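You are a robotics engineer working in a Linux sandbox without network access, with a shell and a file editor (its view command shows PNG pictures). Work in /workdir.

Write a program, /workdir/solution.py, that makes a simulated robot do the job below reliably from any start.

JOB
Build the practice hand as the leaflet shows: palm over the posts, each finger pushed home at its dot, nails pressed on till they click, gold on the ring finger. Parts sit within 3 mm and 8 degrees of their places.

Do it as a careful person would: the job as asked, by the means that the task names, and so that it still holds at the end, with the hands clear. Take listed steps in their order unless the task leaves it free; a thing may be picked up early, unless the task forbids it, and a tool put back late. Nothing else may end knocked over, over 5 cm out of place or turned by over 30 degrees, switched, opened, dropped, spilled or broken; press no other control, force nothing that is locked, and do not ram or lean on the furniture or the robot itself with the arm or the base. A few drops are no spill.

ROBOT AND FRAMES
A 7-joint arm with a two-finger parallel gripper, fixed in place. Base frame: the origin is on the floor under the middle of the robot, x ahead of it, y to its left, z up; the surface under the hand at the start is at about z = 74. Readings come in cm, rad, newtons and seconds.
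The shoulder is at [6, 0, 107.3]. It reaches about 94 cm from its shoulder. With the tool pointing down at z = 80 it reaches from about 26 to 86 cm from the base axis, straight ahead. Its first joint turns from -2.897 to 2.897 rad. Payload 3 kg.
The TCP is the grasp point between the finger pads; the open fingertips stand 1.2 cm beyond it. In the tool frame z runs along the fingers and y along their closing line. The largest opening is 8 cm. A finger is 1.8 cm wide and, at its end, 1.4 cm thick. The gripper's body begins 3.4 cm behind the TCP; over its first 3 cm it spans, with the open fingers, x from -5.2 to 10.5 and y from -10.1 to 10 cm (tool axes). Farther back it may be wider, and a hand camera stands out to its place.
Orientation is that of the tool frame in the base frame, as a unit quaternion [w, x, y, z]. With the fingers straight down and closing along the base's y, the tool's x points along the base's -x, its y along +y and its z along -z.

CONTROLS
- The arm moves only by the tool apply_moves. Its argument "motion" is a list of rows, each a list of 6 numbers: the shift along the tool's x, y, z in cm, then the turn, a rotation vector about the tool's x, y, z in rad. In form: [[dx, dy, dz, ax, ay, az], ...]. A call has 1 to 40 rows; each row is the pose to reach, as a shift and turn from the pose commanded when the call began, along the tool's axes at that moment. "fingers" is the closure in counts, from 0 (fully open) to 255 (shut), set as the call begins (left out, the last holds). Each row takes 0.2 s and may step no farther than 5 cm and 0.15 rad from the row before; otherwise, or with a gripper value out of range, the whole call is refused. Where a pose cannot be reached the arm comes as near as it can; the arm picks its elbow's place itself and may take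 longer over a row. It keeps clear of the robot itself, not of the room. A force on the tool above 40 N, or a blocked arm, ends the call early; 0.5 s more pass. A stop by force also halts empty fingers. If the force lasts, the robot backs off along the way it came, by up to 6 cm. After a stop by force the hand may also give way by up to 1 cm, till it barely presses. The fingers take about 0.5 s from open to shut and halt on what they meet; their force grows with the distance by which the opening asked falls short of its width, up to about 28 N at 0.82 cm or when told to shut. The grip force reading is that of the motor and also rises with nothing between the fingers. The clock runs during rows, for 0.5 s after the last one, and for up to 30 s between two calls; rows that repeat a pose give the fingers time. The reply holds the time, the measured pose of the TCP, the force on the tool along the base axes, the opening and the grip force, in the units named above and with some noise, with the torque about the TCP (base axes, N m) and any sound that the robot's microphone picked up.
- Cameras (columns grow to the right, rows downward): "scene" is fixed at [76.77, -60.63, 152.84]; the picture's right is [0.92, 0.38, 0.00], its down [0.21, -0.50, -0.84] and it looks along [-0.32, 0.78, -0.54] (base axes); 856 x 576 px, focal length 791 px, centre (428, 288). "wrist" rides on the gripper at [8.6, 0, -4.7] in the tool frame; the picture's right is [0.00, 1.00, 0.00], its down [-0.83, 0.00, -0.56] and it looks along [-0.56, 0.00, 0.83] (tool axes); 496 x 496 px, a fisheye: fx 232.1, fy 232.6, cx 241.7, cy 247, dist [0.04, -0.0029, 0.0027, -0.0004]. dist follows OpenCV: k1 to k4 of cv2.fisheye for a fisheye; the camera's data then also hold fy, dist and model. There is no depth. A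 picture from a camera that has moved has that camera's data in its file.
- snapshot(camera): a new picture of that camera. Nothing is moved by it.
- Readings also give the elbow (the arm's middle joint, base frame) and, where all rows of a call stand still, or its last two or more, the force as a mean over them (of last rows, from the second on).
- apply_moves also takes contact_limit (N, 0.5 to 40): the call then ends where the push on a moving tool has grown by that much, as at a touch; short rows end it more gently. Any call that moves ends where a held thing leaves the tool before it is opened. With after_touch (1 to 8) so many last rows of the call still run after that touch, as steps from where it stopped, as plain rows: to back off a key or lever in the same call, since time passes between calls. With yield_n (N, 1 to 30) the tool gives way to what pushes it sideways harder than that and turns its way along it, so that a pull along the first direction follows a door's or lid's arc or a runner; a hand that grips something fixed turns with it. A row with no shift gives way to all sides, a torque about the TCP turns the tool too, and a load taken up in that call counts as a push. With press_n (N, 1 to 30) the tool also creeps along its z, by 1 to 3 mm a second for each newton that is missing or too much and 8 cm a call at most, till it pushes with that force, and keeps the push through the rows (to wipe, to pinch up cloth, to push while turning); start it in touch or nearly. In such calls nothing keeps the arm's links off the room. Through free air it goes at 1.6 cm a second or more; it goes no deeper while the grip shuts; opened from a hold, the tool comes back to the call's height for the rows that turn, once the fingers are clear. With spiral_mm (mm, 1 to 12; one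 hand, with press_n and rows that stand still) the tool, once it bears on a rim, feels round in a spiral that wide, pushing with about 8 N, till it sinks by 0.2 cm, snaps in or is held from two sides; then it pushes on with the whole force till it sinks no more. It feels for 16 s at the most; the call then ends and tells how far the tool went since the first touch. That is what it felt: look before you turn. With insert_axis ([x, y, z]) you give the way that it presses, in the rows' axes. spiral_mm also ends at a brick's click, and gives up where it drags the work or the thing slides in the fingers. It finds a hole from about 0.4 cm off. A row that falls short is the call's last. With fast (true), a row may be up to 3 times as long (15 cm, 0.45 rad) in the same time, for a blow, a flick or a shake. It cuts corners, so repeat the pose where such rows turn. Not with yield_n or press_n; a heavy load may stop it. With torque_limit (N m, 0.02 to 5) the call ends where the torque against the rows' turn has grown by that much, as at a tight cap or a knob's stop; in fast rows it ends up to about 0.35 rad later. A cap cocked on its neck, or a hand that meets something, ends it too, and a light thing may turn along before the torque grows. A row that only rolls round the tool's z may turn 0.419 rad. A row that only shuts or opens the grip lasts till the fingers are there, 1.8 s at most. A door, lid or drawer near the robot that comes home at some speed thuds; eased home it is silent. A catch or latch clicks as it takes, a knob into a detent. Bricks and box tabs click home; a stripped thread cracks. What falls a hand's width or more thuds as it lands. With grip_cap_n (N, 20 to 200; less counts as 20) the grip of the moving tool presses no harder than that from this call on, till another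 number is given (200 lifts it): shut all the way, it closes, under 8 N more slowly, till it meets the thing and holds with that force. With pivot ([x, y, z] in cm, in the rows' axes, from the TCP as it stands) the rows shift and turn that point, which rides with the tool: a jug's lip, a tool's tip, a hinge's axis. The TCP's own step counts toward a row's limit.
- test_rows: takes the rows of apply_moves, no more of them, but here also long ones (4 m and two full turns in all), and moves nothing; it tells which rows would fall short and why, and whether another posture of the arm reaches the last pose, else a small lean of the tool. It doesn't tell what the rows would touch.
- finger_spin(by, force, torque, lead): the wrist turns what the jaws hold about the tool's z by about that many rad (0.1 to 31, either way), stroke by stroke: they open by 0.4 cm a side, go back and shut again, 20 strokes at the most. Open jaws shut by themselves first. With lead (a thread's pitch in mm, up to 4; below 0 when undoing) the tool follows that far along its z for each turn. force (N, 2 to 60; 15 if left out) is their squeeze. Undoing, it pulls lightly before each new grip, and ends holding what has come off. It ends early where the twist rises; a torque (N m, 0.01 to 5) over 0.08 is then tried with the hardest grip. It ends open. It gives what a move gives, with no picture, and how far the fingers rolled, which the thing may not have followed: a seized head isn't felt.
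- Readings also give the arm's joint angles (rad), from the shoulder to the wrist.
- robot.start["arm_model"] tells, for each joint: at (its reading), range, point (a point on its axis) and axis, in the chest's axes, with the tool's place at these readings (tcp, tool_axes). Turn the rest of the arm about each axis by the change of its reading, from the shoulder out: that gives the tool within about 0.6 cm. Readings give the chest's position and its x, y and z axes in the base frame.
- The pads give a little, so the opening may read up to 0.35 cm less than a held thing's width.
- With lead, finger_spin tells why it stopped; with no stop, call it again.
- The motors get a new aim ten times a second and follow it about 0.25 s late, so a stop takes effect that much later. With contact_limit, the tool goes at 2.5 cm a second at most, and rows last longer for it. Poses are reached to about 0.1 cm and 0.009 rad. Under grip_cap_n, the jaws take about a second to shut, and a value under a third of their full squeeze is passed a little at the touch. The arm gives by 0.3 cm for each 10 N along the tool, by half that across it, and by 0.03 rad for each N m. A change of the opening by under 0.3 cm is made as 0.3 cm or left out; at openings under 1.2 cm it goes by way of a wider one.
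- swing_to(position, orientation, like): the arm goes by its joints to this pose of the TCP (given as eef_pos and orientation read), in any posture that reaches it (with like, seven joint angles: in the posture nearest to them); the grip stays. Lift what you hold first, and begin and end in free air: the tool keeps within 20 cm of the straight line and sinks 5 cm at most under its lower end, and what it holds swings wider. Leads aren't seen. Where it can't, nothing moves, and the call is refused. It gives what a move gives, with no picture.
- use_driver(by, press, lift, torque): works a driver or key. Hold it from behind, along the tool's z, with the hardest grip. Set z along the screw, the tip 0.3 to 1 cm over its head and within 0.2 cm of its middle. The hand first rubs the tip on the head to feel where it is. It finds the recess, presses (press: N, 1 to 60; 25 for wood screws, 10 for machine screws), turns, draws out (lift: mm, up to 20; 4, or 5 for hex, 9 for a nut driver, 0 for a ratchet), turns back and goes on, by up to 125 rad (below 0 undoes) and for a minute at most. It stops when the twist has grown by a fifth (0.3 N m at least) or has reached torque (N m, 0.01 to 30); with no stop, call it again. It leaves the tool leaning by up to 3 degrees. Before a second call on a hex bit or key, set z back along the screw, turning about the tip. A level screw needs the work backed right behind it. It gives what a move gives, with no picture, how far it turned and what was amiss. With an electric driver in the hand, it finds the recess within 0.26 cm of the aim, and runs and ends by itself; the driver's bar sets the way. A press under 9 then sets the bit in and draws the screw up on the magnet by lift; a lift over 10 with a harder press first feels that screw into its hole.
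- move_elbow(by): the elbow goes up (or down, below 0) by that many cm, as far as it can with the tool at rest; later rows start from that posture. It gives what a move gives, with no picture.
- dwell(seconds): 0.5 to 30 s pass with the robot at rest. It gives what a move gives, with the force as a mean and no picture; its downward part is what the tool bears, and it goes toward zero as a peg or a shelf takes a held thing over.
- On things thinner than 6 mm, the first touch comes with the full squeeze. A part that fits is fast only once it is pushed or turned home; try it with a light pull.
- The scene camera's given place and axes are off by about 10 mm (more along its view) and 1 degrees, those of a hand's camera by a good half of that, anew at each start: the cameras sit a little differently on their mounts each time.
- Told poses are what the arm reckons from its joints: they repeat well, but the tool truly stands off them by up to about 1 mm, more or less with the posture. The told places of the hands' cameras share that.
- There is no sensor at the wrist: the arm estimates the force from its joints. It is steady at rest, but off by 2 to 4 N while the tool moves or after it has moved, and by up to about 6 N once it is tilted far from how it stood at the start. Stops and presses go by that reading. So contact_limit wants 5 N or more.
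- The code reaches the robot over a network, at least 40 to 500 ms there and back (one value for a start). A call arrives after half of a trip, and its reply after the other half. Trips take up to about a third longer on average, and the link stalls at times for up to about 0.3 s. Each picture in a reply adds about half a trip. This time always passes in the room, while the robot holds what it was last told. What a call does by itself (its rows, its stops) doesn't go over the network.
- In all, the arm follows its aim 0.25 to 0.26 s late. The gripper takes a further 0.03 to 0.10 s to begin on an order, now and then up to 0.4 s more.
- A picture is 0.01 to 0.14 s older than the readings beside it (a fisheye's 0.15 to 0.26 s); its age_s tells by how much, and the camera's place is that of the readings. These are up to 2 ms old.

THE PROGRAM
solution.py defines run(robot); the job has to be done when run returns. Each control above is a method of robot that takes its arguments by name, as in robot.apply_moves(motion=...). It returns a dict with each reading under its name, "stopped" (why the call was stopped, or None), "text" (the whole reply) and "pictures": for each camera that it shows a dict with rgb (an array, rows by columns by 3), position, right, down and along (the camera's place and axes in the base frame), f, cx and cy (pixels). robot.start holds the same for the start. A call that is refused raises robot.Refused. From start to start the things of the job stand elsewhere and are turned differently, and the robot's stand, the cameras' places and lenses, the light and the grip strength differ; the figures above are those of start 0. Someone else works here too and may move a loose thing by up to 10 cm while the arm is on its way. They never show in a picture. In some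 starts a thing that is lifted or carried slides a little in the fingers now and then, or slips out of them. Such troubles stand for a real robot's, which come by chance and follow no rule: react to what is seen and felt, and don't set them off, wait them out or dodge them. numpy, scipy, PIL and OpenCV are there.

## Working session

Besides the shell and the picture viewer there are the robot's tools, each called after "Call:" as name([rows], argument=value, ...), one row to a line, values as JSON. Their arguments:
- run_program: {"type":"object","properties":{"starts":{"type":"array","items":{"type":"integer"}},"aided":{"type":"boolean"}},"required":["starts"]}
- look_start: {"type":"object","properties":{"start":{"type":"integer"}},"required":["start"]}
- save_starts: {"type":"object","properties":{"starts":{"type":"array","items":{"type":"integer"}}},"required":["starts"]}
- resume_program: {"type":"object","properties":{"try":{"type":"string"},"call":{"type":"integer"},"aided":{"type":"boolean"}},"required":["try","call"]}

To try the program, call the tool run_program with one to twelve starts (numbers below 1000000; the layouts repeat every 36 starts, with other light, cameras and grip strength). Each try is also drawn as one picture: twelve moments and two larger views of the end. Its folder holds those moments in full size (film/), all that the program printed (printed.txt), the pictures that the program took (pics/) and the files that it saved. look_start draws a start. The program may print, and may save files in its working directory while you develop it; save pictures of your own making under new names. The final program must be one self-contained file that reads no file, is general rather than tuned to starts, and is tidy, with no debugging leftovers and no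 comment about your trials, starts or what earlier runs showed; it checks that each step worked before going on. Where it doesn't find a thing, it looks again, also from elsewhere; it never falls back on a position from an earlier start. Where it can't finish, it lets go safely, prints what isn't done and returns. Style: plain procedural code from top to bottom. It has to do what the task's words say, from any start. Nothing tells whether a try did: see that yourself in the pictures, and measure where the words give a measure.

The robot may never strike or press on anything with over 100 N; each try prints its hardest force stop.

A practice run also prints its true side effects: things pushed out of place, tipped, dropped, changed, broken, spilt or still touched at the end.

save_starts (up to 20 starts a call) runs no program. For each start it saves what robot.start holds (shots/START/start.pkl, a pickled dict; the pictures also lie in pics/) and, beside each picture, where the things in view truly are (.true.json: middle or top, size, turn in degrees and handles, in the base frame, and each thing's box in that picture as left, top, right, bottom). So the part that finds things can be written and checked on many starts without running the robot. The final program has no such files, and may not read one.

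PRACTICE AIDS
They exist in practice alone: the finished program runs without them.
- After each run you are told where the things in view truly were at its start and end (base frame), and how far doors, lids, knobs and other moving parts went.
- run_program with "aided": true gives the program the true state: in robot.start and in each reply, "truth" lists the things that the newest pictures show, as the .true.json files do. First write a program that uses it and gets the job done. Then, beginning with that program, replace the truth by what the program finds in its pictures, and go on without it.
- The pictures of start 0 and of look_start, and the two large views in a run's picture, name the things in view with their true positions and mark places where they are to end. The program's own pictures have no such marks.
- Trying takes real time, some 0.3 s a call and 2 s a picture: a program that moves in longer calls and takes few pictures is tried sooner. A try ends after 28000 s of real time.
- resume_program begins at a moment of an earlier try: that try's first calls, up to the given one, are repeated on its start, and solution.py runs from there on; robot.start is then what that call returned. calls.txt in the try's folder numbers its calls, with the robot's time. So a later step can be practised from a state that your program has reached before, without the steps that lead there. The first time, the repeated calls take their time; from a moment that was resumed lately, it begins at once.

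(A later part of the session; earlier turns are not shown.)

```bash
cd /workdir && for d in runs/076*; do echo $d; grep -h TRUE $d/log.txt | tail -6 | cut -c1-200; done; cat src/dev.py
```

```text
runs/076_start144
TRUE palm (-0.07 -0.00 0.00 | 0.0)
TRUE ring (-0.01 0.16 0.00 | -0.5) nail (-0.03 0.11 0.10 | -2.5)
TRUE middle (-0.06 0.09 0.00 | 0.5) nail (-0.05 0.11 0.10 | -1.5)
TRUE little (-0.07 0.05 0.00 | -0.0) nail (-0.07 0.04 0.10 | -0.0)
TRUE index (0.02 0.12 0.00 | 0.5) nail (0.04 0.11 0.10 | -1.5)
TRUE thumb (-0.04 0.17 0.00 | -1.5) nail (0.04 0.26 0.10 | -1.5)
runs/076_start145
TRUE palm (0.03 -0.09 0.00 | -1.0)
TRUE ring (-0.09 0.18 0.00 | -1.5) nail (-0.01 0.26 0.10 | -0.5)
TRUE middle (-0.00 0.18 0.00 | -0.5) nail (0.08 0.19 0.10 | -2.5)
TRUE little (0.02 0.10 0.00 | 0.0) nail (0.04 0.17 0.10 | 2.0)
TRUE index (0.02 0.23 0.00 | -1.5) nail (-0.01 0.25 0.10 | -1.5)
TRUE thumb (0.03 0.18 0.00 | -0.5) nail (0.01 0.21 0.10 | -3.5)
runs/076_start146
TRUE palm (0.05 0.04 0.00 | -0.0)
TRUE ring (-0.01 0.09 0.00 | -0.5) nail (0.02 0.11 0.10 | -0.5)
TRUE middle (-0.03 0.06 0.00 | 0.5) nail (-0.02 0.02 0.10 | -0.5)
TRUE little (-0.04 0.10 0.00 | -0.0) nail (0.01 0.09 0.10 | 1.0)
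TRUE index (-0.05 0.11 0.00 | 0.5) nail (-0.04 0.03 0.10 | -0.5)
TRUE thumb (-0.04 0.09 0.00 | -0.5) nail (-0.04 0.07 0.10 | -3.5)
runs/076_start147
TRUE palm (0.04 0.02 0.00 | 0.0)
TRUE ring (-0.07 0.01 0.00 | 0.5) nail (-0.01 0.01 0.10 | 2.5)
TRUE middle (-0.06 -0.01 0.00 | -0.5) nail (-0.01 -0.00 0.10 | 1.5)
TRUE little (-0.02 0.01 0.00 | -1.0) nail (0.01 0.10 0.10 | -1.0)
TRUE index (-0.00 0.07 0.00 | 1.5) nail (0.01 0.03 0.10 | 0.5)
TRUE thumb (0.03 0.04 0.00 | -0.5) nail (0.07 0.12 0.10 | -1.5)
runs/076_start148
TRUE palm (0.02 0.10 0.00 | 1.0)
TRUE ring (0.01 -0.06 0.00 | -0.5) nail (-0.01 -0.02 0.10 | -0.5)
TRUE middle (0.08 -0.03 0.00 | 0.5) nail (0.05 -0.10 0.10 | -0.5)
TRUE little (-0.02 0.01 0.00 | 0.0) nail (-0.03 0.01 0.10 | -1.0)
TRUE index (-0.00 0.07 0.00 | -0.5) nail (0.01 0.04 0.10 | 1.5)
TRUE thumb (0.03 0.04 0.00 | -0.5) nail (0.04 0.03 0.10 | -0.5)
runs/076_start149
TRUE palm (0.07 -0.09 0.00 | -1.0)
TRUE ring (0.02 0.15 0.00 | -0.5) nail (-0.02 0.18 0.10 | -2.5)
TRUE middle (0.04 0.22 0.00 | -0.5) nail (0.11 0.22 0.10 | -0.5)
TRUE little (-0.00 0.16 0.00 | -0.0) nail (0.02 0.15 0.10 | -2.0)
TRUE index (0.04 0.06 0.00 | 1.5) nail (0.01 -0.01 0.10 | -0.5)
TRUE thumb (-0.00 0.09 0.00 | -1.5) nail (-0.05 0.18 0.10 | -4.5)
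runs/076_start150
TRUE palm (-0.02 -0.06 0.00 | -0.0)
TRUE ring (0.03 -0.11 0.00 | 0.5) nail (0.03 -0.07 0.10 | -1.5)
TRUE middle (-0.06 -0.03 0.00 | -0.5) nail (0.00 -0.06 0.10 | -0.5)
TRUE little (0.03 0.01 0.00 | -0.0) nail (0.03 -0.01 0.10 | -4.0)
TRUE index (-0.06 0.01 0.00 | 0.5) nail (0.04 -0.03 0.10 | 0.5)
TRUE thumb (0.02 0.02 0.00 | 0.5) nail (0.06 -0.00 0.10 | -0.5)
runs/076_start151
TRUE palm (0.05 0.04 0.00 | -0.0)
TRUE ring (0.10 0.04 0.00 | -0.5) nail (0.10 0.06 0.10 | -0.5)
TRUE middle (-0.00 0.02 0.00 | 0.5) nail (0.03 0.01 0.10 | 0.5)
TRUE little (0.06 0.14 0.00 | 0.0) nail (0.10 0.10 0.10 | -1.0)
TRUE index (-0.02 -0.02 0.00 | 0.5) nail (-0.01 0.05 0.10 | -0.5)
TRUE thumb (-0.04 0.02 0.00 | 0.5) nail (0.04 -0.04 0.10 | -1.5)
runs/076_start152
TRUE palm (-0.03 -0.05 0.00 | 0.0)
TRUE ring (0.01 -0.06 0.00 | 0.5) nail (-0.01 -0.02 0.10 | -0.5)
TRUE middle (0.08 -0.03 0.00 | 0.5) nail (-0.01 -0.03 0.10 | -1.5)
TRUE little (-0.02 0.01 0.00 | 1.0) nail (0.06 -0.02 0.10 | 0.0)
TRUE index (-0.09 0.03 0.00 | 0.5) nail (-0.08 -0.02 0.10 | -0.5)
TRUE thumb (-0.09 -0.03 0.00 | 0.5) nail (-0.08 -0.05 0.10 | -1.5)
runs/076_start153
TRUE palm (-0.03 -0.03 0.00 | -0.0)
TRUE ring (0.04 -0.04 0.00 | 0.5) nail (0.03 -0.00 0.10 | 1.5)
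TRUE middle (-0.09 -0.04 0.00 | 0.5) nail (-0.05 -0.07 0.10 | -1.5)
TRUE little (-0.11 -0.01 0.00 | 2.0) nail (-0.11 -0.14 0.10 | -1.0)
TRUE index (-0.02 -0.02 0.00 | 0.5) nail (-0.10 0.01 0.10 | -0.5)
TRUE thumb (-0.13 0.05 0.00 | -0.5) nail (-0.12 0.10 0.10 | -2.5)
runs/076_start154
TRUE palm (-0.03 0.01 0.00 | 0.0)
TRUE ring (0.02 0.05 0.00 | 1.5) nail (-0.00 0.02 0.10 | -0.5)
TRUE middle (-0.05 -0.00 0.00 | 0.5) nail (0.00 -0.06 0.10 | 0.5)
TRUE little (-0.01 0.08 0.00 | 1.0) nail (-0.02 0.04 0.10 | 0.0)
TRUE index (-0.03 0.04 0.00 | 0.5) nail (0.08 -0.01 0.10 | 0.5)
TRUE thumb (-0.08 0.09 0.00 | -0.5) nail (-0.07 0.04 0.10 | -0.5)
runs/076_start155
TRUE palm (0.06 -0.26 0.00 | -1.0)
TRUE ring (0.13 0.00 0.00 | -0.5) nail (0.05 0.01 0.10 | -1.5)
TRUE middle (0.01 0.03 0.00 | -0.5) nail (-0.02 0.02 0.10 | -1.5)
TRUE little (0.13 0.08 0.00 | -0.0) nail (0.08 0.03 0.10 | -1.0)
TRUE index (-0.07 0.05 0.00 | -0.5) nail (-0.06 0.06 0.10 | -0.5)
TRUE thumb (-0.15 0.07 0.00 | -1.5) nail (-0.14 0.06 0.10 | -4.5)
# ---- dev helpers
import pickle, time
np.set_printoptions(precision=3,suppress=True,linewidth=200)
TR={}
def upd(r):
    for t in r.get('truth') or []:
        TR[t['name'].replace('practice ','').replace(' finger','') if 'nail' not in t['name'] else 'nail%.0f_%.0f'%tuple(t['centre'][:2])]=t
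def tpose(name):
    t=TR[name]; F=frame(*t['centre'][:2],t['foot_top_z'][0],np.radians(t['yaw']+90))
    if name=='palm': return F@frame(4.75,1.2)
    if name=='stand': return F@frame(z=1.3)
    if name in FINGERS: return F@frame(FINGERS[name]['length']/2)
    return F@frame(.6,0,.5)
def versus(name,pose):
    if name in NAILS:
        ks=[k for k in TR if k.startswith('nail')]
        if not ks: return ''
        name=min(ks,key=lambda k:norm(np.array(TR[k]['centre'])-pose[:3,3]))
    return 'err '+pp(inv(tpose(name))@pose) if name in TR else ''
def pp(T):
    lean=np.degrees(untwist(inv(levelled(T))@T@(TOOL_DOWN if T[2,2]<0 else np.eye(4)))[3:5])
    return '(%.2f %.2f %.2f | %.1f%s)'%(*T[:3,3],np.degrees(yaw_of(T)),' lean %.1f %.1f'%tuple(lean) if norm(lean)>.05 else '')
class Spy:
    def __init__(s,robot): STARTED.add('Spy'); s.r=robot; s.start=robot.start; s.Refused=robot.Refused; s.n=0; s.pics=0; s.events=[]; s.t0=time.time(); upd(robot.start)
    def __getattr__(s,k):
        f=getattr(s.r,k)
        def g(**kw):
            r=f(**kw); s.n+=1; upd(r); s.pics+=k=='snapshot'; s.t=r.get('time') or s.__dict__.get('t')
            if k=='apply_moves' and (r['stopped'] or 'heard' in r):
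                print('      #%d'%s.n,{a:b for a,b in kw.items() if a!='motion'},r['eef_pos'],'F',r['force'],'w',r['width'],str(r['stopped']).replace('stopped in ','').replace('the force on the tool ','')[:40],r.get('heard',''))
            return r
        return g
def keep(bot,n):
    pickle.dump({k:v for k,v in bot.items() if k not in('robot','views')},open('state_%d.pkl'%n,'wb'))
def summary(robot,bot=None):
    if bot and 'stand' in bot and TR:
        TR.clear(); look_at(bot,bot['stand'][:3,3],24)
        if 'palm' in TR and 'stand' in TR:
            st,pm=tpose('stand'),tpose('palm'); nom=st@frame(*POSTS_ON_STAND)
            print('TRUE palm',pp(inv(nom)@pm))
            for f in FINGERS:
                b=nom@seat_of(f)@bed_of(f); ks=[k for k in TR if k.startswith('nail')]
                if f in TR and ks:
                    k=min(ks,key=lambda k:norm(np.array(TR[k]['centre'])-b[:3,3]))
                    print('TRUE',f,pp(inv(nom@seat_of(f)@frame(-FINGERS[f]['length']/2))@tpose(f)@frame(-FINGERS[f]['length']/2)),'nail',pp(inv(b)@tpose(k)))
    print('calls',robot.n,'pics',robot.pics,'sim',robot.t,'real',round(time.time()-robot.t0))
def resumed(robot,state):
    robot=Spy(robot); bot=pickle.load(open(state,'rb')); bot['robot']=robot; bot['views']={}
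    take_readings(bot,robot.start); bot['aim']=bot['tool']
    for k,v in dict(upset={},blocked=[],attempts=Counter(),holding=None,clicks_before=Counter()).items(): bot.setdefault(k,v)
    bot.setdefault('leaflet',at_height(bot['stand'],TABLE)@frame(LEAFLET_FOOT))
    if 'bench' not in bot:
        import glob; f=sorted(glob.glob(state.rsplit('_',1)[0]+'_*.pkl'),key=lambda f:int(f.split('_')[-1][:-4]))[0]; b0=pickle.load(open(f,'rb'))
        bot['holders']=b0['holders']=[apply(b0['parts'][name], (-0.6, 0, 0)) + 0.6 * b0['stand'][:3, 0] for name in NAILS]; bot['bench']=find_bench(b0)
    return robot,bot
import builtins
LOG=[None]
def print(*a,**k):
    if LOG[0] is None and 'Spy' in STARTED: LOG[0]=open('log.txt','w',buffering=1)
    if LOG[0]: builtins.print(*a,**k,file=LOG[0])
    if not LOG[0] or str(a[0]).startswith(('Stopped','The hand','calls','!')): builtins.print(*a,**k)
STARTED=set()

def all_steps():
    steps = [('the palm', mount_palm, ())]
    steps += [('laying out the %s finger' % name, lay_out, (name,)) for name in NAILS.values()]
    steps += [('the %s finger' % name, mount_finger, (name,)) for name in FINGERS]
    steps += [('squaring the palm', square_palm, (0.1,))]
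    steps += [('the nail of the %s finger' % finger, mount_nail, (name,)) for name, finger in NAILS.items()]
    return steps + [('the last check', check_hand, ())]
def go_on(robot,bot,steps,tries=24):
    try:
        for s in steps:
            print('=====', s[0], robot.n, bot['reply']['time']); keep(bot,robot.n)
            insist(bot,s[1],*s[2],tries=tries)
    except Trouble as t: print('Stopped',t)
    summary(robot,bot)
```

```bash
cd /workdir && cat src/p1_head.py src/p2_motion.py
```

```text
"""Builds the practice hand: palm over the posts, fingers onto their pegs, nails into the fingertips.

Lengths are in cm, angles in rad, poses are 4 x 4 matrices. The frame of every part has z up and
x pointing from the fingertips towards the wrist. The tool's heading is the way its camera faces.
"""
from collections import Counter, namedtuple

import cv2
import numpy as np
from numpy.linalg import inv, norm
from scipy.ndimage import gaussian_filter1d
from scipy.spatial.transform import Rotation

# ---------------------------------------------------------------- the kit and the gripper

TABLE = 74.0
BOARD = 0.6                                  # thickness of the boards that the parts lie on
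STAND_SIZE, STAND_CORNER = (27.0, 25.0, 1.3), 1.8
POSTS_ON_STAND = (8.1, 1.18)                 # the point midway between the posts
POST_PITCH, POST_HEIGHT = 3.69, 3.2
CUFF = (6.1, 5.2, 2.7)                       # the palm's frame lies under the middle of its cuff
PALM_HEIGHT = 2.3                            # without the cuff
HOLDER_HEIGHT = 1.4                          # of the tubes that the nails wait in
PIN_LENGTH = 0.5

# In the leaflet's order: length, width, the dot on the palm, the peg's direction, the dot's hue
# against skin (as an angle in the plane of log red/green and log green/blue).
FINGERS = {
    'ring': dict(length=7.56, width=1.7, knuckle=(-10.09, 1.11, 2.09), angle=-7.5, hue=152),
    'middle': dict(length=8.27, width=1.7, knuckle=(-10.38, -0.94, 2.09), angle=7.5, hue=237),
    'little': dict(length=5.97, width=1.6, knuckle=(-9.14, 2.99, 2.08), angle=-23.0, hue=96),
    'index': dict(length=7.08, width=1.7, knuckle=(-9.81, -2.91, 2.08), angle=22.5, hue=54),
    'thumb': dict(length=5.37, width=1.9, knuckle=(-6.32, -4.61, 2.19), angle=59.5, hue=298),
}
DOT_INSET, DOT_HEIGHT = 0.7, 1.6             # a finger's frame lies under its socket end
HOLE_INSET, HOLE_HEIGHT = 0.9, 1.2
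KNUCKLE_INSET, PEG_LENGTH = 0.78, 1.5        # from a dot on the palm to its peg's root, and on

# Cross-sections of a nail, whose frame lies at the top of its pin: x, half width, height.
NAIL_SECTIONS = [(0.735, 0.287, 0.30), (0.656, 0.473, 0.37), (0.488, 0.631, 0.44), (0.191, 0.705, 0.53),
                 (-0.204, 0.727, 0.57), (-0.6, 0.711, 0.56), (-0.996, 0.652, 0.53), (-1.391, 0.537, 0.46),
                 (-1.688, 0.383, 0.39), (-1.856, 0.234, 0.33), (-1.935, 0.114, 0.24)]
NAILS = {'red nail 1': 'thumb', 'red nail 2': 'index', 'red nail 3': 'middle', 'gold nail': 'ring', 'red nail 4': 'little'}

NAIL_PROUD = 0.2                             # how high a nail rests in its hole before it clicks
NAIL_DROOP = 0.245                           # the slope of a loose nail, which rests on its pin and its point
NAIL_ROLLS = (0, -0.29, 0.29, -0.41, 0.41)   # it may also rest on its pin and one edge

LEAFLET_WIDTH, LEAFLET_LEAN = 42.0, 0.5
LEAFLET_FOOT = 14.0                          # how far behind the stand's middle it begins at the least
LEAFLET_ENDS = (-21.0, 32.0)                 # how far to the right and to the left room is kept for it

FULL_OPENING = 8.0
EMPTY = 0.1                                  # shut jaws that read less than this hold nothing
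NAIL_GRIPPED = (0.9, 1.38)                   # what they read with a nail across them
ROLLED_WIDTH = 1.165                         # ... and at most, if it is rolled
FINGERTIP = 1.2                              # how far the jaws reach beyond the TCP
JAW = (1.8, 1.4)                             # the width and the thickness of a jaw's end
GRIPPER = np.array([(x, y, -3.4) for x in (-5.2, 5.2) for y in (-10.1, -5, 0, 5, 10.1)]
                   + [(10.5, -2.5, -3.4), (10.5, 2.5, -3.4), (0, -2.5, FINGERTIP), (0, 2.5, FINGERTIP)])
TOOL_DOWN = np.diag([-1.0, 1.0, -1.0, 1.0])
WRIST_RANGE = np.radians((-108, 198))        # of the tool's heading against its bearing
TRAVEL_HEIGHT = TABLE + 7.6                  # of the TCP; what it holds then clears the posts

# The tool in a part's frame, the jaws' opening, how unhandy the grip is, by how much the shutting
# jaws turn the part, and how far along the part they come down before they slide into place.
Grip = namedtuple('Grip', 'pose opening cost turn slide', defaults=(0.0, 0.0, 0.0))


class Trouble(Exception):
    """A step did not work out."""


class Lost(Trouble):
    """A part was searched for everywhere in vain."""


# ---------------------------------------------------------------- poses

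def frame(x=0.0, y=0.0, z=0.0, yaw=0.0):
    return twist([x, y, z, 0.0, 0.0, yaw])


def twist(vector):
    """The pose for a shift followed by a rotation vector."""
    pose = np.eye(4)
    pose[:3, :3] = cv2.Rodrigues(np.array(vector[3:6], float))[0]
    pose[:3, 3] = vector[:3]
    return pose


def untwist(pose):
    return np.r_[pose[:3, 3], Rotation.from_matrix(pose[:3, :3]).as_rotvec()]


def apply(pose, points):
    return np.asarray(points, float) @ pose[:3, :3].T + pose[:3, 3]


def raised(pose, height):
    return frame(z=height) @ pose


def at_height(pose, z):
    return raised(pose, z - pose[2, 3])


def wrap(angle):
    return (angle + np.pi) % (2 * np.pi) - np.pi


def yaw_of(pose):
    """The yaw of a part, or the heading of the tool."""
    return np.arctan2(-pose[0, 1], pose[1, 1])


def levelled(pose):
    return frame(*pose[:3, 3], yaw_of(pose))


def lying_level(pose, centre):
    """A part's pose made level about its centre, with its length pointing the same way."""
    return frame(*(pose @ centre)[:3, 3], np.arctan2(pose[1, 0], pose[0, 0])) @ inv(centre)


def tilt_of(pose):
    return np.arccos(np.clip(pose[2, 2], -1, 1))


def offset(pose, place):
    """How far a pose is from a place: along it, across it, above it, and the turn."""
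    return np.r_[(inv(place) @ pose)[:3, 3], yaw_of(inv(place) @ pose)]


def tool_at(point, heading, pitch=0.0, roll=0.0):
    """The tool at a point, fingers down; pitch swings the fingertips forward."""
    return frame(*point, heading) @ twist([0, 0, 0, 0, -pitch, 0]) @ twist([0, 0, 0, roll, 0, 0]) @ TOOL_DOWN


def tips_at(point, heading, pitch=0.0, roll=0.0):
    """The same, with the ends of the jaws at the point."""
    return tool_at(point, heading, pitch, roll) @ frame(z=-FINGERTIP)


# ---------------------------------------------------------------- moving

def take_readings(bot, reply):
    w, x, y, z = reply['orientation']
    bot['tool'] = twist(np.r_[reply['eef_pos'], Rotation.from_quat([x, y, z, w]).as_rotvec()])
    bot['reply'] = reply
    bot['clicks'] += any(word in str(reply.get('heard')) for word in ('snap', 'click'))
    return reply


def send(bot, poses, **options):
    """One call of the arm, which keeps track of the commanded pose that the next rows start from."""
    rows = [untwist(inv(bot['aim']) @ pose).tolist() for pose in poses]
    reply = take_readings(bot, bot['robot'].apply_moves(motion=rows, **options))
    off = untwist(inv(poses[-1]) @ bot['tool'])
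    if not reply['stopped'] and norm(reply['force']) < 12 and (norm(off[:3]) > 1.0 or norm(off[3:]) > 0.05):
        reply['stopped'] = 'out of reach'
    bot['aim'] = bot['tool'] if reply['stopped'] else poses[-1]
    return reply


def bearing(bot, point):
    """The direction from the shoulder to a point."""
    return np.arctan2(point[1] - bot['shoulder'][1], point[0] - bot['shoulder'][0])


def wrist_turn(bot, pose):
    """The tool's heading against its bearing, cut in the gap that the last joint cannot cross."""
    return wrap(yaw_of(pose) - bearing(bot, pose[:3, 3]) - np.pi / 4) + np.pi / 4


def spare_reach(bot, pose):
    """How much farther the arm could stretch with the tool at this pose."""
    axis = pose[:3, 2]
    offset = pose[:3, 3] - bot['hand_length'] * axis - bot['shoulder']
    along = offset @ axis
    return bot['arm_length'] - np.hypot(along, norm(offset - along * axis) - bot['wrist_offset'])


def clear_of_leaflet(bot, points):
    """How far points lie outside the room that is kept for the leaflet."""
    x, y, z = apply(inv(bot['leaflet']), points).T
    return np.max([LEAFLET_LEAN * z - x, LEAFLET_ENDS[0] - y, y - LEAFLET_ENDS[1]], axis=0)


def room_to_leaflet(bot, pose):
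    return clear_of_leaflet(bot, apply(pose, GRIPPER)).min()


def body_height(pose):
    """How low the gripper comes, leaving out its jaws."""
    return apply(pose, GRIPPER[:-2])[:, 2].min()


def usable(bot, pose):
    return (spare_reach(bot, pose) > 0.7 and WRIST_RANGE[0] < wrist_turn(bot, pose) < WRIST_RANGE[1]
            and norm(pose[:2, 3]) > 30 and room_to_leaflet(bot, pose) > 0.3 and body_height(pose) > TABLE + STAND_SIZE[2])


def path(bot, start, end, step):
    """Poses from start to end, at most step apart, with the wrist turning the way it is free to."""
    headings = [bearing(bot, pose[:3, 3]) + wrist_turn(bot, pose) for pose in (start, end)]
    turn = headings[1] - headings[0]
    if norm(end[:3, 3] - start[:3, 3]) < 5 and abs(wrap(turn)) < 0.3:
        turn = wrap(turn)
    lean = inv(levelled(start)) @ start
    more_lean = untwist(inv(lean) @ inv(levelled(end)) @ end)
    shift = end[:3, 3] - start[:3, 3]
    count = int(max(norm(shift) / step, (abs(turn) + norm(more_lean[3:])) / 0.13)) + 1
    return [frame(*(start[:3, 3] + part * shift), headings[0] + part * turn) @ lean @ twist(part * more_lean)
            for part in np.arange(1, count + 1) / count]


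def move(bot, *stations, step=4.0, settle=0, **options):
    """Takes the tool through these poses, rests for some rows, and gives the last reply; a stop ends the way early."""
    poses = [bot['aim']]
    for station in stations:
        if len(poses) == 1 or not np.allclose(station, poses[-1], atol=1e-3):
            poses += path(bot, poses[-1], station, step) + [station]
    poses = poses[1:] + poses[-1:] * settle
    while True:
        turns = [norm(untwist(inv(bot['aim']) @ pose)[3:]) for pose in poses[:39]]
        count = 1 + np.argmax(np.r_[turns, np.pi] > 2.7)
        reply, poses = send(bot, poses[:count], **options), poses[count:]
        if reply['stopped'] or not poses:
            return reply


def go(bot, *stations, step=4.0, **options):
    """A move through free air, which has to arrive."""
    reply = move(bot, *stations, step=step, **options)
    if reply['stopped']:
        raise Trouble('the arm did not get where it was sent (%s)' % reply['stopped'])
    bot['aim'] = frame(*0.25 * (bot['tool'][:3, 3] - bot['aim'][:3, 3])) @ bot['aim']


def drawn_in(bot, pose, distance):
    """A pose that is shifted towards the robot, though not too close to it."""
    inward = bot['shoulder'][:2] - pose[:2, 3]
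    return frame(*inward / norm(inward) * np.clip(norm(inward) - 34, 0, distance)) @ pose


def travel(bot, pose, step=4.0, height=TRAVEL_HEIGHT, **options):
    """Up, across and down to a pose; nearer to the robot where the leaflet or the arm's reach calls for it."""
    here = bot['aim']
    if norm(pose[:2, 3] - here[:2, 3]) < 1 and abs(wrap(yaw_of(pose) - yaw_of(here))) < 0.1:
        return go(bot, pose, step=min(step, 1.5), settle=3, **options)
    first, last = (at_height(end, max(end[2, 3], height)) for end in (here, pose))
    for distance in range(0, 19, 3):
        detour = [drawn_in(bot, end, distance) for end in (first, last)]
        if all(room_to_leaflet(bot, passed) > 0.3 and spare_reach(bot, passed) > 0.7 for passed in path(bot, *detour, 2.0)):
            break
    stations = [first, *detour, last, pose]
    before = [station for station in [here] + stations if not np.allclose(station, pose, atol=1e-3)][-1]
    braking = path(bot, before, pose, 0.8)[-2:]
    return go(bot, *[station for station in stations if not np.allclose(station, pose, atol=1e-3)], *braking,
              step=step, settle=3, **options)


def sink_true(bot, pose):
    """Goes straight down to a pose in short calls, steering out the millimetre by which the arm misses its aim."""
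    for passed in path(bot, bot['aim'], pose, 0.11):
        bot['aim'] = frame(*0.7 * (bot['tool'][:2, 3] - pose[:2, 3])) @ bot['aim']
        move(bot, passed)
        print('      sink', (bot['tool'][:3, 3] - pose[:3, 3]).round(2))  #D


def feel(bot, pose, force, step=0.08):
    """Creeps straight down to a pose, call by call, until there is that much force or a click.

    The loaded arm tends to slide sideways, which is steered against.
    """
    clicks, idle = bot['clicks'], np.array(bot['reply']['force'])
    steering = np.zeros(2)
    for passed in path(bot, bot['aim'], pose, 1.4 * step):
        reply = move(bot, frame(*steering) @ passed, step=step)
        push = reply['force'] - idle
        print('      feel', (bot['tool'][:3, 3] - pose[:3, 3]).round(2), push.round(1), steering.round(2))  #D
        if reply['stopped'] or bot['clicks'] > clicks or push[2] > force:
            return
        if push[2] > 4:
            steering -= 0.7 * (bot['tool'][:2, 3] - pose[:2, 3] - 0.015 * push[:2])


def nudge(bot, pose, force, step):
    """A slow move that ends at a touch. Gives how far the tool stays short of the pose."""
    way = pose[:3, 3] - bot['aim'][:3, 3]
    way /= norm(way) + 1e-9
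    for _ in range(3):
        start = bot['tool'][:3, 3]
        reply = move(bot, pose, step=step, contact_limit=force)
        gone, left = (bot['tool'][:3, 3] - start) @ way, (pose[:3, 3] - bot['tool'][:3, 3]) @ way
        if 'was asked' not in str(reply['stopped']) or gone < 0.1 or left < 0.25:
            break
    return left


def lift_elbow(bot):
    """Brings the elbow back up if it has sagged to one side."""
    wrist = bot['tool'][:3, 3] - bot['hand_length'] * bot['tool'][:3, 2]
    ahead = frame(*bot['shoulder'], bearing(bot, wrist))
    print('   elbow', apply(inv(ahead), bot['reply']['elbow']).round(0), np.round(bot['reply']['joint angles'], 1))  #D
    if abs(apply(inv(ahead), bot['reply']['elbow'])[1]) > 12:
        take_readings(bot, bot['robot'].move_elbow(by=30))
        bot['aim'] = bot['tool']
        print('   lifted', apply(inv(ahead), bot['reply']['elbow']).round(0), np.round(bot['reply']['joint angles'], 1), bot['reply']['stopped'])  #D


def counts(opening):
    return float(255 * (1 - np.clip(opening / FULL_OPENING, 0, 1)))


def set_jaws(bot, opening):
    """Drives the jaws to an opening and gives the width that they reach."""
    return send(bot, [bot['aim']] * 2, fingers=counts(opening))['width']
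```

```bash
cd /workdir && cat src/p3_vision.py
```

```text
# ---------------------------------------------------------------- cameras

def told_pose(picture):
    left, _, right = np.linalg.svd(np.c_[picture['right'], picture['down'], picture['along']])
    pose = frame(*picture['position'])
    pose[:3, :3] = left @ right
    return pose


def make_view(picture, tool, gains):
    """A picture, smoothed and white-balanced, with its lens and the pose of the tool."""
    image = cv2.GaussianBlur(np.asarray(picture['rgb'], np.float32), (0, 0), 0.6) * np.float32(gains)
    lens = {key: picture[key] for key in ('f', 'fy', 'cx', 'cy', 'dist')}
    return dict(image=image, lens=lens, tool=tool)


def look(bot):
    picture = bot['robot'].snapshot(camera='wrist')['pictures']['wrist']
    view = make_view(picture, told_pose(picture) @ inv(bot['told_mount']), bot['gains'])
    view['opening'] = bot['reply']['width']
    return view


def camera_of(bot, view):
    return view['tool'] @ bot['mount']


def project(lens, points):
    """Pixels of points that are given in the camera's frame."""
    x, y, z = points[..., 0], points[..., 1], points[..., 2]
    radius = np.hypot(x, y) + 1e-9
    angle = np.arctan2(radius, z)
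    scale = angle * np.polyval(np.r_[lens['dist'][::-1], 1.0], np.minimum(angle, 1.5) ** 2) / radius
    return np.stack([lens['cx'] + lens['f'] * scale * x, lens['cy'] + lens['fy'] * scale * y], -1)


def in_sight(bot, view, points):
    """Which points (in the camera's frame) are in the picture and not behind the gripper."""
    pixels = project(view['lens'], points)
    rows, columns = view['image'].shape[:2]
    seen = (pixels[..., 0] > 3) & (pixels[..., 0] < columns - 4) & (pixels[..., 1] > 3) & (pixels[..., 1] < rows - 4)
    seen &= points[..., 2] > np.cos(1.04) * norm(points, axis=-1)
    eye = bot['mount'][:3, 3]
    ray = points @ bot['mount'][:3, :3].T
    forward = np.maximum(-ray[..., 0], 1e-6)
    beyond = forward > eye[0] - 1.0
    height = eye[2] + ray[..., 2] * (eye[0] - 1.0) / forward
    side = np.abs(eye[1] + ray[..., 1] * np.minimum((eye[0] + 1.0) / forward, 1.0))
    jaw = beyond & (height < FINGERTIP + 0.3) & (side > view['opening'] / 2 - 0.15)
    body = beyond & (ray[..., 2] < 0.3 * forward)
    return seen & ~jaw & ~body


def sample(image, pixels, method=cv2.INTER_LINEAR):
    return cv2.remap(image, pixels.astype(np.float32), None, method)


def top_view(bot, view, plane, half, cell, allowed=None):
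    """The picture laid on a square of a frame's xy plane, and which of its cells are seen and allowed."""
    steps = cell * np.arange(-round(half / cell), round(half / cell) + 1)
    x, y = np.meshgrid(steps, steps)
    cells = apply(plane, np.stack([x, y, 0 * x], -1))
    points = apply(inv(camera_of(bot, view)), cells)
    seen = in_sight(bot, view, points)
    if allowed:
        seen[seen] = allowed(cells[seen])
    return sample(view['image'], project(view['lens'], points)), seen


# ---------------------------------------------------------------- colours

def chroma(colours):
    """Log red/green and log green/blue, which shade leaves alone."""
    logs = np.log(np.maximum(colours, 0) + 12)
    return logs[..., 0] - logs[..., 1], logs[..., 1] - logs[..., 2]


def ramp(values, low, high):
    return np.clip((values - low) / (high - low), 0, 1)


def contrast(colours, kind):
    """A measure that is higher inside a patch of this kind than around it."""
    if kind in FINGERS:
        hue = np.radians(FINGERS[kind]['hue'])
        red, yellow = chroma(colours)
        return float(np.cos(hue)) * red + float(np.sin(hue)) * yellow
    if kind in ('brass', 'stand'):
        red, yellow = chroma(colours)
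        return 0.3 * red + yellow if kind == 'brass' else red - yellow
    weights = {'hole': (-0.4, -0.4, -0.2), 'white': (0.2, 0.3, 0.5), 'red': (1.0, -1.2, 0.0),
               'gold': (0.3, 0.9, -1.5), 'skin': (1.0, 0.2, -1.0)}[kind]
    return colours @ np.float32(weights) / 100


def spot(values, radius):
    """The mean over a disc less the mean over a ring around it; the radius is in cells."""
    size = int(np.ceil(1.7 * radius))
    distance = np.hypot(*np.mgrid[-size:size + 1, -size:size + 1]) / radius
    disc, ring = distance < 0.9, (distance > 1.1) & (distance <= 1.7)
    return cv2.filter2D(values, -1, np.float32(disc / disc.sum() - ring / ring.sum()))


def closed(values, radius):
    """Fills the dips that a disc of this radius, in cells, does not fit into."""
    return cv2.morphologyEx(values, cv2.MORPH_CLOSE, cv2.getStructuringElement(cv2.MORPH_ELLIPSE, (2 * round(radius) + 1,) * 2))


def likeness(colours, kind, cell):
    """How much each cell of a top view looks like this kind of thing, from 0 to 1."""
    red, yellow = chroma(colours)
    light = colours.mean(-1)
    if kind in FINGERS:
        red, yellow = spot(red, 0.32 / cell), spot(yellow, 0.32 / cell)
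        off = wrap(np.arctan2(yellow, red) - np.radians(FINGERS[kind]['hue']))
        return ramp(np.hypot(red, yellow), 0.06, 0.3) * ramp(np.abs(off), 0.55, 0.3)
    if kind == 'hole':
        filled = closed(colours, 0.4 / cell)
        depth = np.log((filled.mean(-1) + 12) / (light + 12))
        return cv2.dilate(ramp(depth, 0.2, 0.5) * likeness(filled, 'skin', cell), np.ones((3, 3)))
    if kind == 'skin':
        warmth = np.minimum(red, yellow) / (1 - 0.45 * ramp(light, 120, 200))
        skin = ramp(warmth, 0.05, 0.12) * ramp(np.maximum(red, yellow), 0.7, 0.55) * ramp(light, 30, 55)
        glare = closed(skin, 0.7 / cell) * ramp(light, 160, 200)
        return np.maximum(skin, glare)
    if kind == 'white':
        return ramp(light, 60, 130) * ramp(red, 0.2, 0.12)
    if kind == 'edge':
        return ramp(cv2.Sobel(np.log(light + 12), -1, 1, 0) / (8 * cell), 0.1, 0.3)
    if kind == 'stand':
        return ramp(red - yellow, 0.06, 0.2) * ramp(light, 130, 90) * ramp(red, 0.55, 0.4)
    if kind == 'brass':
        return ramp(yellow, 0.05, 0.45) * ramp(red, 0.0, 0.15)
    if kind == 'red':
        return ramp(red, 0.55, 0.9) * ramp(yellow, 0.35, 0.15)
    return ramp(yellow - red, 0.15, 0.35) * ramp(yellow, 0.25, 0.5) * ramp(red, 0.5, 0.35) * ramp(red, -0.02, 0.06) * ramp(light, 35, 55)


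# ---------------------------------------------------------------- finding things roughly

def spread(kind, weight, points):
    """Probes for one kind of colour; a negative weight asks for its absence."""
    return [(kind, x, y, weight / len(points)) for x, y in points]


def lattice(xs, ys):
    return [(x, y) for x in xs for y in ys]


def best_of(results):
    """The result with the highest score, which is its second item."""
    return max(results, key=lambda result: result[1])


def find(bot, view, model, guess, within, turn=np.pi, cell=0.1, allowed=None):
    """Looks for a level thing within a distance and an angle of a guess. Gives its pose and a score up to 1.

    The model's groups of probes must all agree. Only cells that suit its very first probe are tried.
    """
    first, x0, y0, _ = model['probes'][0][0]
    anchor = frame(x0, y0, model['centre'][2])
    plane = levelled(guess) @ anchor
    extent = max(np.hypot(x - x0, y - y0) for group in model['probes'] for _, x, y, _ in group)
    margin, size = int(extent / cell) + 2, int(round(within / cell))
    colours, seen = top_view(bot, view, plane, (size + margin) * cell, cell, allowed)
    maps = {kind: cv2.GaussianBlur(np.float32(likeness(colours, kind, cell) * seen), (0, 0), 1.0)
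            for kind in {probe[0] for group in model['probes'] for probe in group}}
    rows, columns = np.nonzero(maps[first][margin:-margin, margin:-margin] > 0.15)
    rows, columns = rows[:, None], columns[:, None]
    yaws = np.linspace(-turn, turn, 2 * int(turn * extent / (2.5 * cell)) + 3)
    cos, sin = np.cos(yaws), np.sin(yaws)
    scores = np.ones((len(rows), len(yaws)), np.float32)
    for group in model['probes']:
        total = sum(np.float32(weight) * maps[kind][rows + margin + np.rint(((x - x0) * sin + (y - y0) * cos) / cell).astype(int),
                                                    columns + margin + np.rint(((x - x0) * cos - (y - y0) * sin) / cell).astype(int)]
                    for kind, x, y, weight in group)
        scores *= np.maximum(total, 0) / sum(max(probe[3], 0) for probe in group)
    xs, ys, yaws = np.broadcast_arrays((columns - size) * cell, (rows - size) * cell, yaws)
    good = scores > 0.1
    if not good.any():
        return guess, 0.0
    xs, ys, yaws, scores = xs[good], ys[good], yaws[good], scores[good]
    best = np.argmax(scores)
    turns = wrap(yaws - yaws[best])
    weights = ramp(scores / scores[best], 0.9, 1) * (np.hypot(xs - xs[best], ys - ys[best]) < 6 * cell) * (np.abs(turns) < 0.4)
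    x, y, more = (np.average(values, weights=weights) for values in (xs, ys, turns))
    return plane @ frame(x, y, 0, yaws[best] + more) @ inv(anchor), float(scores[best])


# ---------------------------------------------------------------- measuring things by their outlines

def outline(points, spacing):
    """Evenly spaced points on the outline of a convex cloud, seen from the origin, and steps along it."""
    ahead = points.mean(0) / norm(points.mean(0))
    across = np.cross([0.0, 1.0, 0.0], ahead)
    flat = np.c_[points @ across, points @ np.cross(ahead, across)] / (norm(across) * points @ ahead)[:, None]
    first = cv2.convexHull(np.float32(100 * flat), returnPoints=False)[:, 0]
    second = np.roll(first, -1)
    lengths = np.r_[0, np.cumsum(norm(flat[second] - flat[first], axis=1))]
    count = max(12, int(lengths[-1] / spacing))
    places = (np.arange(count) + 0.5) * lengths[-1] / count
    side = np.searchsorted(lengths, places) - 1
    steps = points[second[side]] - points[first[side]]
    return points[first[side]] + steps * ((places - lengths[side]) / np.diff(lengths)[side])[:, None], steps


def trace(bot, view, pose, patch, reach):
    """Searches the picture across the outline of a patch for its edge, up to reach pixels either way."""
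    to_camera = inv(camera_of(bot, view)) @ pose
    cloud = apply(to_camera, patch['points'])
    if cloud[:, 2].min() < 1.0:
        return None
    points, steps = outline(cloud, 1.6 / view['lens']['f'])
    pixels = project(view['lens'], points)
    tangents = project(view['lens'], points + 0.01 * steps) - pixels
    normals = np.c_[tangents[:, 1], -tangents[:, 0]] / (norm(tangents, axis=1, keepdims=True) + 1e-12)
    normals *= np.sign(np.sum(normals * (pixels - pixels.mean(0))))
    own = apply(inv(to_camera), points)
    usable = in_sight(bot, view, points)
    if patch.get('whole') and usable.mean() < 0.9:
        return None
    if 'keep' in patch:
        usable &= patch['keep'](own, inv(to_camera)[:3, 3])
    if usable.sum() < 6:
        return None
    own, pixels, normals = own[usable], pixels[usable], normals[usable]
    offsets = np.arange(-reach - 1.5, reach + 1.6, 0.25)
    colours = sample(view['image'], pixels[:, None] + normals[:, None] * offsets[:, None], cv2.INTER_CUBIC)
    fall = -4 * gaussian_filter1d(contrast(colours, patch['kind']), 2.5, axis=1, order=1, mode='nearest')
    peak = np.argmax(fall[:, 5:-5], axis=1) + 5
    before, top, after = (fall[np.arange(len(peak)), peak + shift] for shift in (-1, 0, 1))
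    offset = offsets[peak] + 0.25 * np.clip(0.5 * (before - after) / np.minimum(before - 2 * top + after, -1e-9), -1, 1)
    sharp = (top >= before) & (top >= after) & (top > max(0.3 * np.percentile(top, 75), 0.015))
    return dict(view=view, patch=patch, points=own[sharp], normals=normals[sharp], sought=len(own),
                edges=(pixels + normals * offset[:, None])[sharp])


def misfit(edge, to_camera):
    """How far the model's outline lies outside the traced edge, in pixels."""
    gaps = np.sum((project(edge['view']['lens'], apply(to_camera, edge['points'])) - edge['edges']) * edge['normals'], 1)
    return gaps - gaps.mean() if edge['patch'].get('whole') and len(gaps) else gaps


def solve(residuals, play, softness):
    """Robust Gauss-Newton from zero; play holds each parameter's likely size, 0 for a fixed one."""
    play = np.asarray(play, float)
    free = np.flatnonzero(play)
    values = np.zeros(len(play))
    for _ in range(5):
        errors = residuals(values)
        slopes = np.stack([(residuals(values + 1e-4 * np.eye(len(play))[k]) - errors) / 1e-4 for k in free], 1)
        weighted = slopes.T / (1 + (errors / softness) ** 2)
        stiffness = 1 / play[free] ** 2
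        values[free] -= np.linalg.solve(weighted @ slopes + np.diag(stiffness), weighted @ errors + stiffness * values[free])
    return values


def measure(bot, views, model, pose, play, reaches=(4, 2.5, 1.5)):
    """Fits a model's outlines to the views. Gives the pose, the share of outline found, and the edges."""
    centre = frame(*model['centre'])
    for reach in reaches:
        edges = [trace(bot, view, pose, patch, reach) for view in views for patch in model['patches']]
        edges = [edge for edge in edges if edge]
        if sum(len(edge['points']) for edge in edges) < 12:
            return pose, 0.0, []
        cameras = [inv(camera_of(bot, edge['view'])) for edge in edges]

        def residuals(values):
            moved = pose @ centre @ twist(values) @ inv(centre)
            return np.concatenate([misfit(edge, camera @ moved) for edge, camera in zip(edges, cameras)])

        pose = pose @ centre @ twist(solve(residuals, play, max(0.5, reach / 3))) @ inv(centre)
    found = sum(np.sum(np.abs(misfit(edge, camera @ pose)) < 1.0) for edge, camera in zip(edges, cameras))
    return pose, found / sum(edge['sought'] for edge in edges), edges


LYING = (1, 1, 0, 0, 0, 0.2)                 # the play of a thing on a known surface
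LEVEL = (1, 1, 0.5, 0, 0, 0.2)               # ... of a level thing at any height
LOOSE = (1, 1, 0.5, 0.2, 0.2, 0.2)
SLIDING = (1, 0, 0.5, 0, 0.2, 0)             # ... of a thing between the pads


# ---------------------------------------------------------------- what the things look like

def circle(x, y, z, radius):
    angles = np.linspace(0, 2 * np.pi, 24, endpoint=False)
    return np.c_[x + radius * np.cos(angles), y + radius * np.sin(angles), z + 0 * angles]


def dot_patch(name, x, y, z):
    dome = [circle(x, y, z + 0.1 * np.sin(angle), 0.32 * np.cos(angle)) for angle in (0, 0.5, 0.9, 1.3)]
    return dict(kind=name, points=np.concatenate(dome), whole=True)


def cuff_edges(points, eye):
    """The edges of the cuff's top that stand against the background, short of its corners."""
    half = np.array(CUFF[:2]) / 2
    near_edge = np.abs(points[:, :2]) > half - 0.25
    side_hidden = np.sign(points[:, :2]) * eye[:2] < half
    return np.any(near_edge & side_hidden & (np.abs(points[:, :2]) > half - 1e-3), axis=1) & ~np.all(near_edge, axis=1)


def palm_model():
    dots = [dot_patch(name, *finger['knuckle']) for name, finger in FINGERS.items()]
    top = np.array([(x * CUFF[0] / 2, y * CUFF[1] / 2, CUFF[2]) for x, y in lattice((-1, 1), (-1, 1))])
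    probes = [spread('skin', 1, [(-6.6, 0), (-5.6, -3.6)] + lattice((-8.2, -5), (-2, 0, 2)))
              + spread('white', 1, lattice((-2, 0, 2), (-1.6, 1.6)))
              + spread('skin', -1, lattice((-2, 0, 2), (-1.6, 1.6)) + [(-12.3, 0), (-8.8, -5.4), (-6, 5), (-3, -5.5)]),
              [('skin', -6.6, 0, 1.0)] + [(name, *finger['knuckle'][:2], 1.0) for name, finger in FINGERS.items()]]
    return dict(centre=(-5, 0, 2.1), probes=probes, patches=dots + [dict(kind='white', points=top, keep=cuff_edges)])


def held_palm_model():
    """The palm as it hangs in the jaws, where the holes in its cuff show dark."""
    holes = [dict(kind='hole', points=circle(x, 0, CUFF[2], 0.44), whole=True) for x in (-POST_PITCH / 2, POST_PITCH / 2)]
    return dict(centre=(-1.2, 0, 1.8), patches=palm_model()['patches'] + holes)


def finger_model(name):
    length = FINGERS[name]['length']
    along = np.linspace(-1.7, 1.7 - length, 4)
    probes = [[(name, -DOT_INSET, 0, 1.0)], [('hole', HOLE_INSET - length, 0, 1.0), ('skin', -length / 2, 0, 0.4)],
              spread('skin', 1, lattice(along, (-0.25, 0.25)) + [(0.4 - length, 0)])
              + spread('skin', -0.5, lattice(along, (-1.7, 1.7)) + [(-length - 1.2, 0)])]
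    hole = dict(kind='hole', points=circle(HOLE_INSET - length, 0, HOLE_HEIGHT, 0.19), whole=True)
    return dict(centre=(-length / 2, 0, 1.4), probes=probes, patches=[dot_patch(name, -DOT_INSET, 0, DOT_HEIGHT), hole])


def rolled_finger_model(name):
    """A finger on its side or its back, of which only the shape shows."""
    length = FINGERS[name]['length']
    along = np.linspace(-0.7, 0.7 - length, 6)
    probes = (spread('skin', 1, [(-length / 2, 0)] + lattice(along, (-0.35, 0.35)))
              + spread('skin', -0.7, lattice(along, (-1.4, 1.4))) + spread('skin', -0.3, [(0.7, 0), (-0.7 - length, 0)]))
    return dict(centre=(-length / 2, 0, 0.8), probes=[probes])


def nail_model(colour):
    arch = np.linspace(0, np.pi, 11)
    shell = [np.c_[x + 0 * arch, half * np.cos(arch), 0.02 + (top - 0.02) * np.sin(arch)] for x, half, top in NAIL_SECTIONS]
    rim = [[(x, 0.9 * half, -0.06), (x, -0.9 * half, -0.06)] for x, half, _ in NAIL_SECTIONS]
    inside = [(x, side * (half - 0.15)) for x, half, _ in NAIL_SECTIONS[2:9] for side in (-1, 1)] + [(0.55, 0), (-1.75, 0)]
    outside = [(x, side * (half + 0.25)) for x, half, _ in NAIL_SECTIONS[1:10] for side in (-1, 1)] + [(1.05, 0), (-2.25, 0)]
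    return dict(centre=(-0.6, 0, 0.2), probes=[spread(colour, 1, [(-0.6, 0)] + inside) + spread(colour, -1, outside)],
                patches=[dict(kind=colour, points=np.concatenate(shell + rim))])


def rolled_nail_model(colour):
    """A nail on its edge, of which only a sliver shows."""
    around = lattice((-1.3, -0.6, 0.1), (-0.9, 0.9)) + [(-2.2, 0), (1.0, 0)]
    probes = [spread(colour, 1, lattice(xs, [0])) for xs in ((-0.6, -0.85, -0.35), (-1.2, -1.45), (0.0, 0.25))]
    return dict(centre=(-0.6, 0, 0.2), probes=[probes[0] + spread(colour, -1, around)] + probes[1:])


def posts_model():
    """The two posts, in the frame that the palm will have on them."""
    places = (-POST_PITCH / 2, POST_PITCH / 2)
    patches = [dict(kind='brass', points=np.concatenate([circle(x, 0, 0.15, 0.36), circle(x, 0, POST_HEIGHT - 0.45, 0.36),
                                                         circle(x, 0, POST_HEIGHT - 0.1, 0.25)])) for x in places]
    probes = [spread('brass', 1, [(x + shift, 0) for shift in (0, -0.5, 0.5)]) + spread('brass', -0.5, [(x, -1.0), (x, 1.0)])
              for x in places]
    return dict(centre=(0, 0, POST_HEIGHT / 2), probes=probes, patches=patches)


def stand_model():
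    x, y = STAND_SIZE[0] / 2, STAND_SIZE[1] / 2
    spots = np.linspace(-0.8, 0.8, 5)

    def rim(out):
        return lattice((-x - out, x + out), y * spots) + lattice(x * spots, (-y - out, y + out))

    probes = [spread('stand', 0.5, [(-6.0, -9.0)] + rim(-5)) + spread('stand', 1, rim(-0.8)) + spread('stand', -1, rim(1.2))]
    slab = np.array([(*corner, z) for corner, z in lattice(lattice((-x, x), (-y, y)), (-0.2, 0.2 - STAND_SIZE[2]))])
    edges = dict(kind='stand', points=slab, keep=lambda points, eye: np.abs(points[:, :2]).min(1) < y - 2.5)
    return dict(centre=(0, 0, 0), probes=probes, patches=[edges])


def leaflet_model():
    """The leaflet's foot, a straight edge that is lighter behind."""
    half = LEAFLET_WIDTH / 2
    along = np.linspace(1 - half, half - 1, 40)
    beyond = lattice([0], np.outer((-1, 1), half + np.arange(1, 4)).ravel())
    probes = spread('edge', 1, [(0, 0)] + lattice([0], along)) + spread('edge', -0.3, beyond)
    return dict(centre=(0, 0, 0), probes=[probes])


def model_of(name):
    if name == 'palm':
        return palm_model()
    return finger_model(name) if name in FINGERS else nail_model(name.split()[0])


def rolled_model_of(name):
    return rolled_finger_model(name) if name in FINGERS else rolled_nail_model(name.split()[0])


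def seat_of(name):
    """Where a finger belongs, in the palm's frame."""
    finger = FINGERS[name]
    return frame(*finger['knuckle'][:2], 0, np.radians(finger['angle'])) @ frame(-KNUCKLE_INSET)


def bed_of(name):
    """Where a nail belongs, in its finger's frame."""
    return frame(HOLE_INSET - FINGERS[name]['length'], 0, HOLE_HEIGHT)
```

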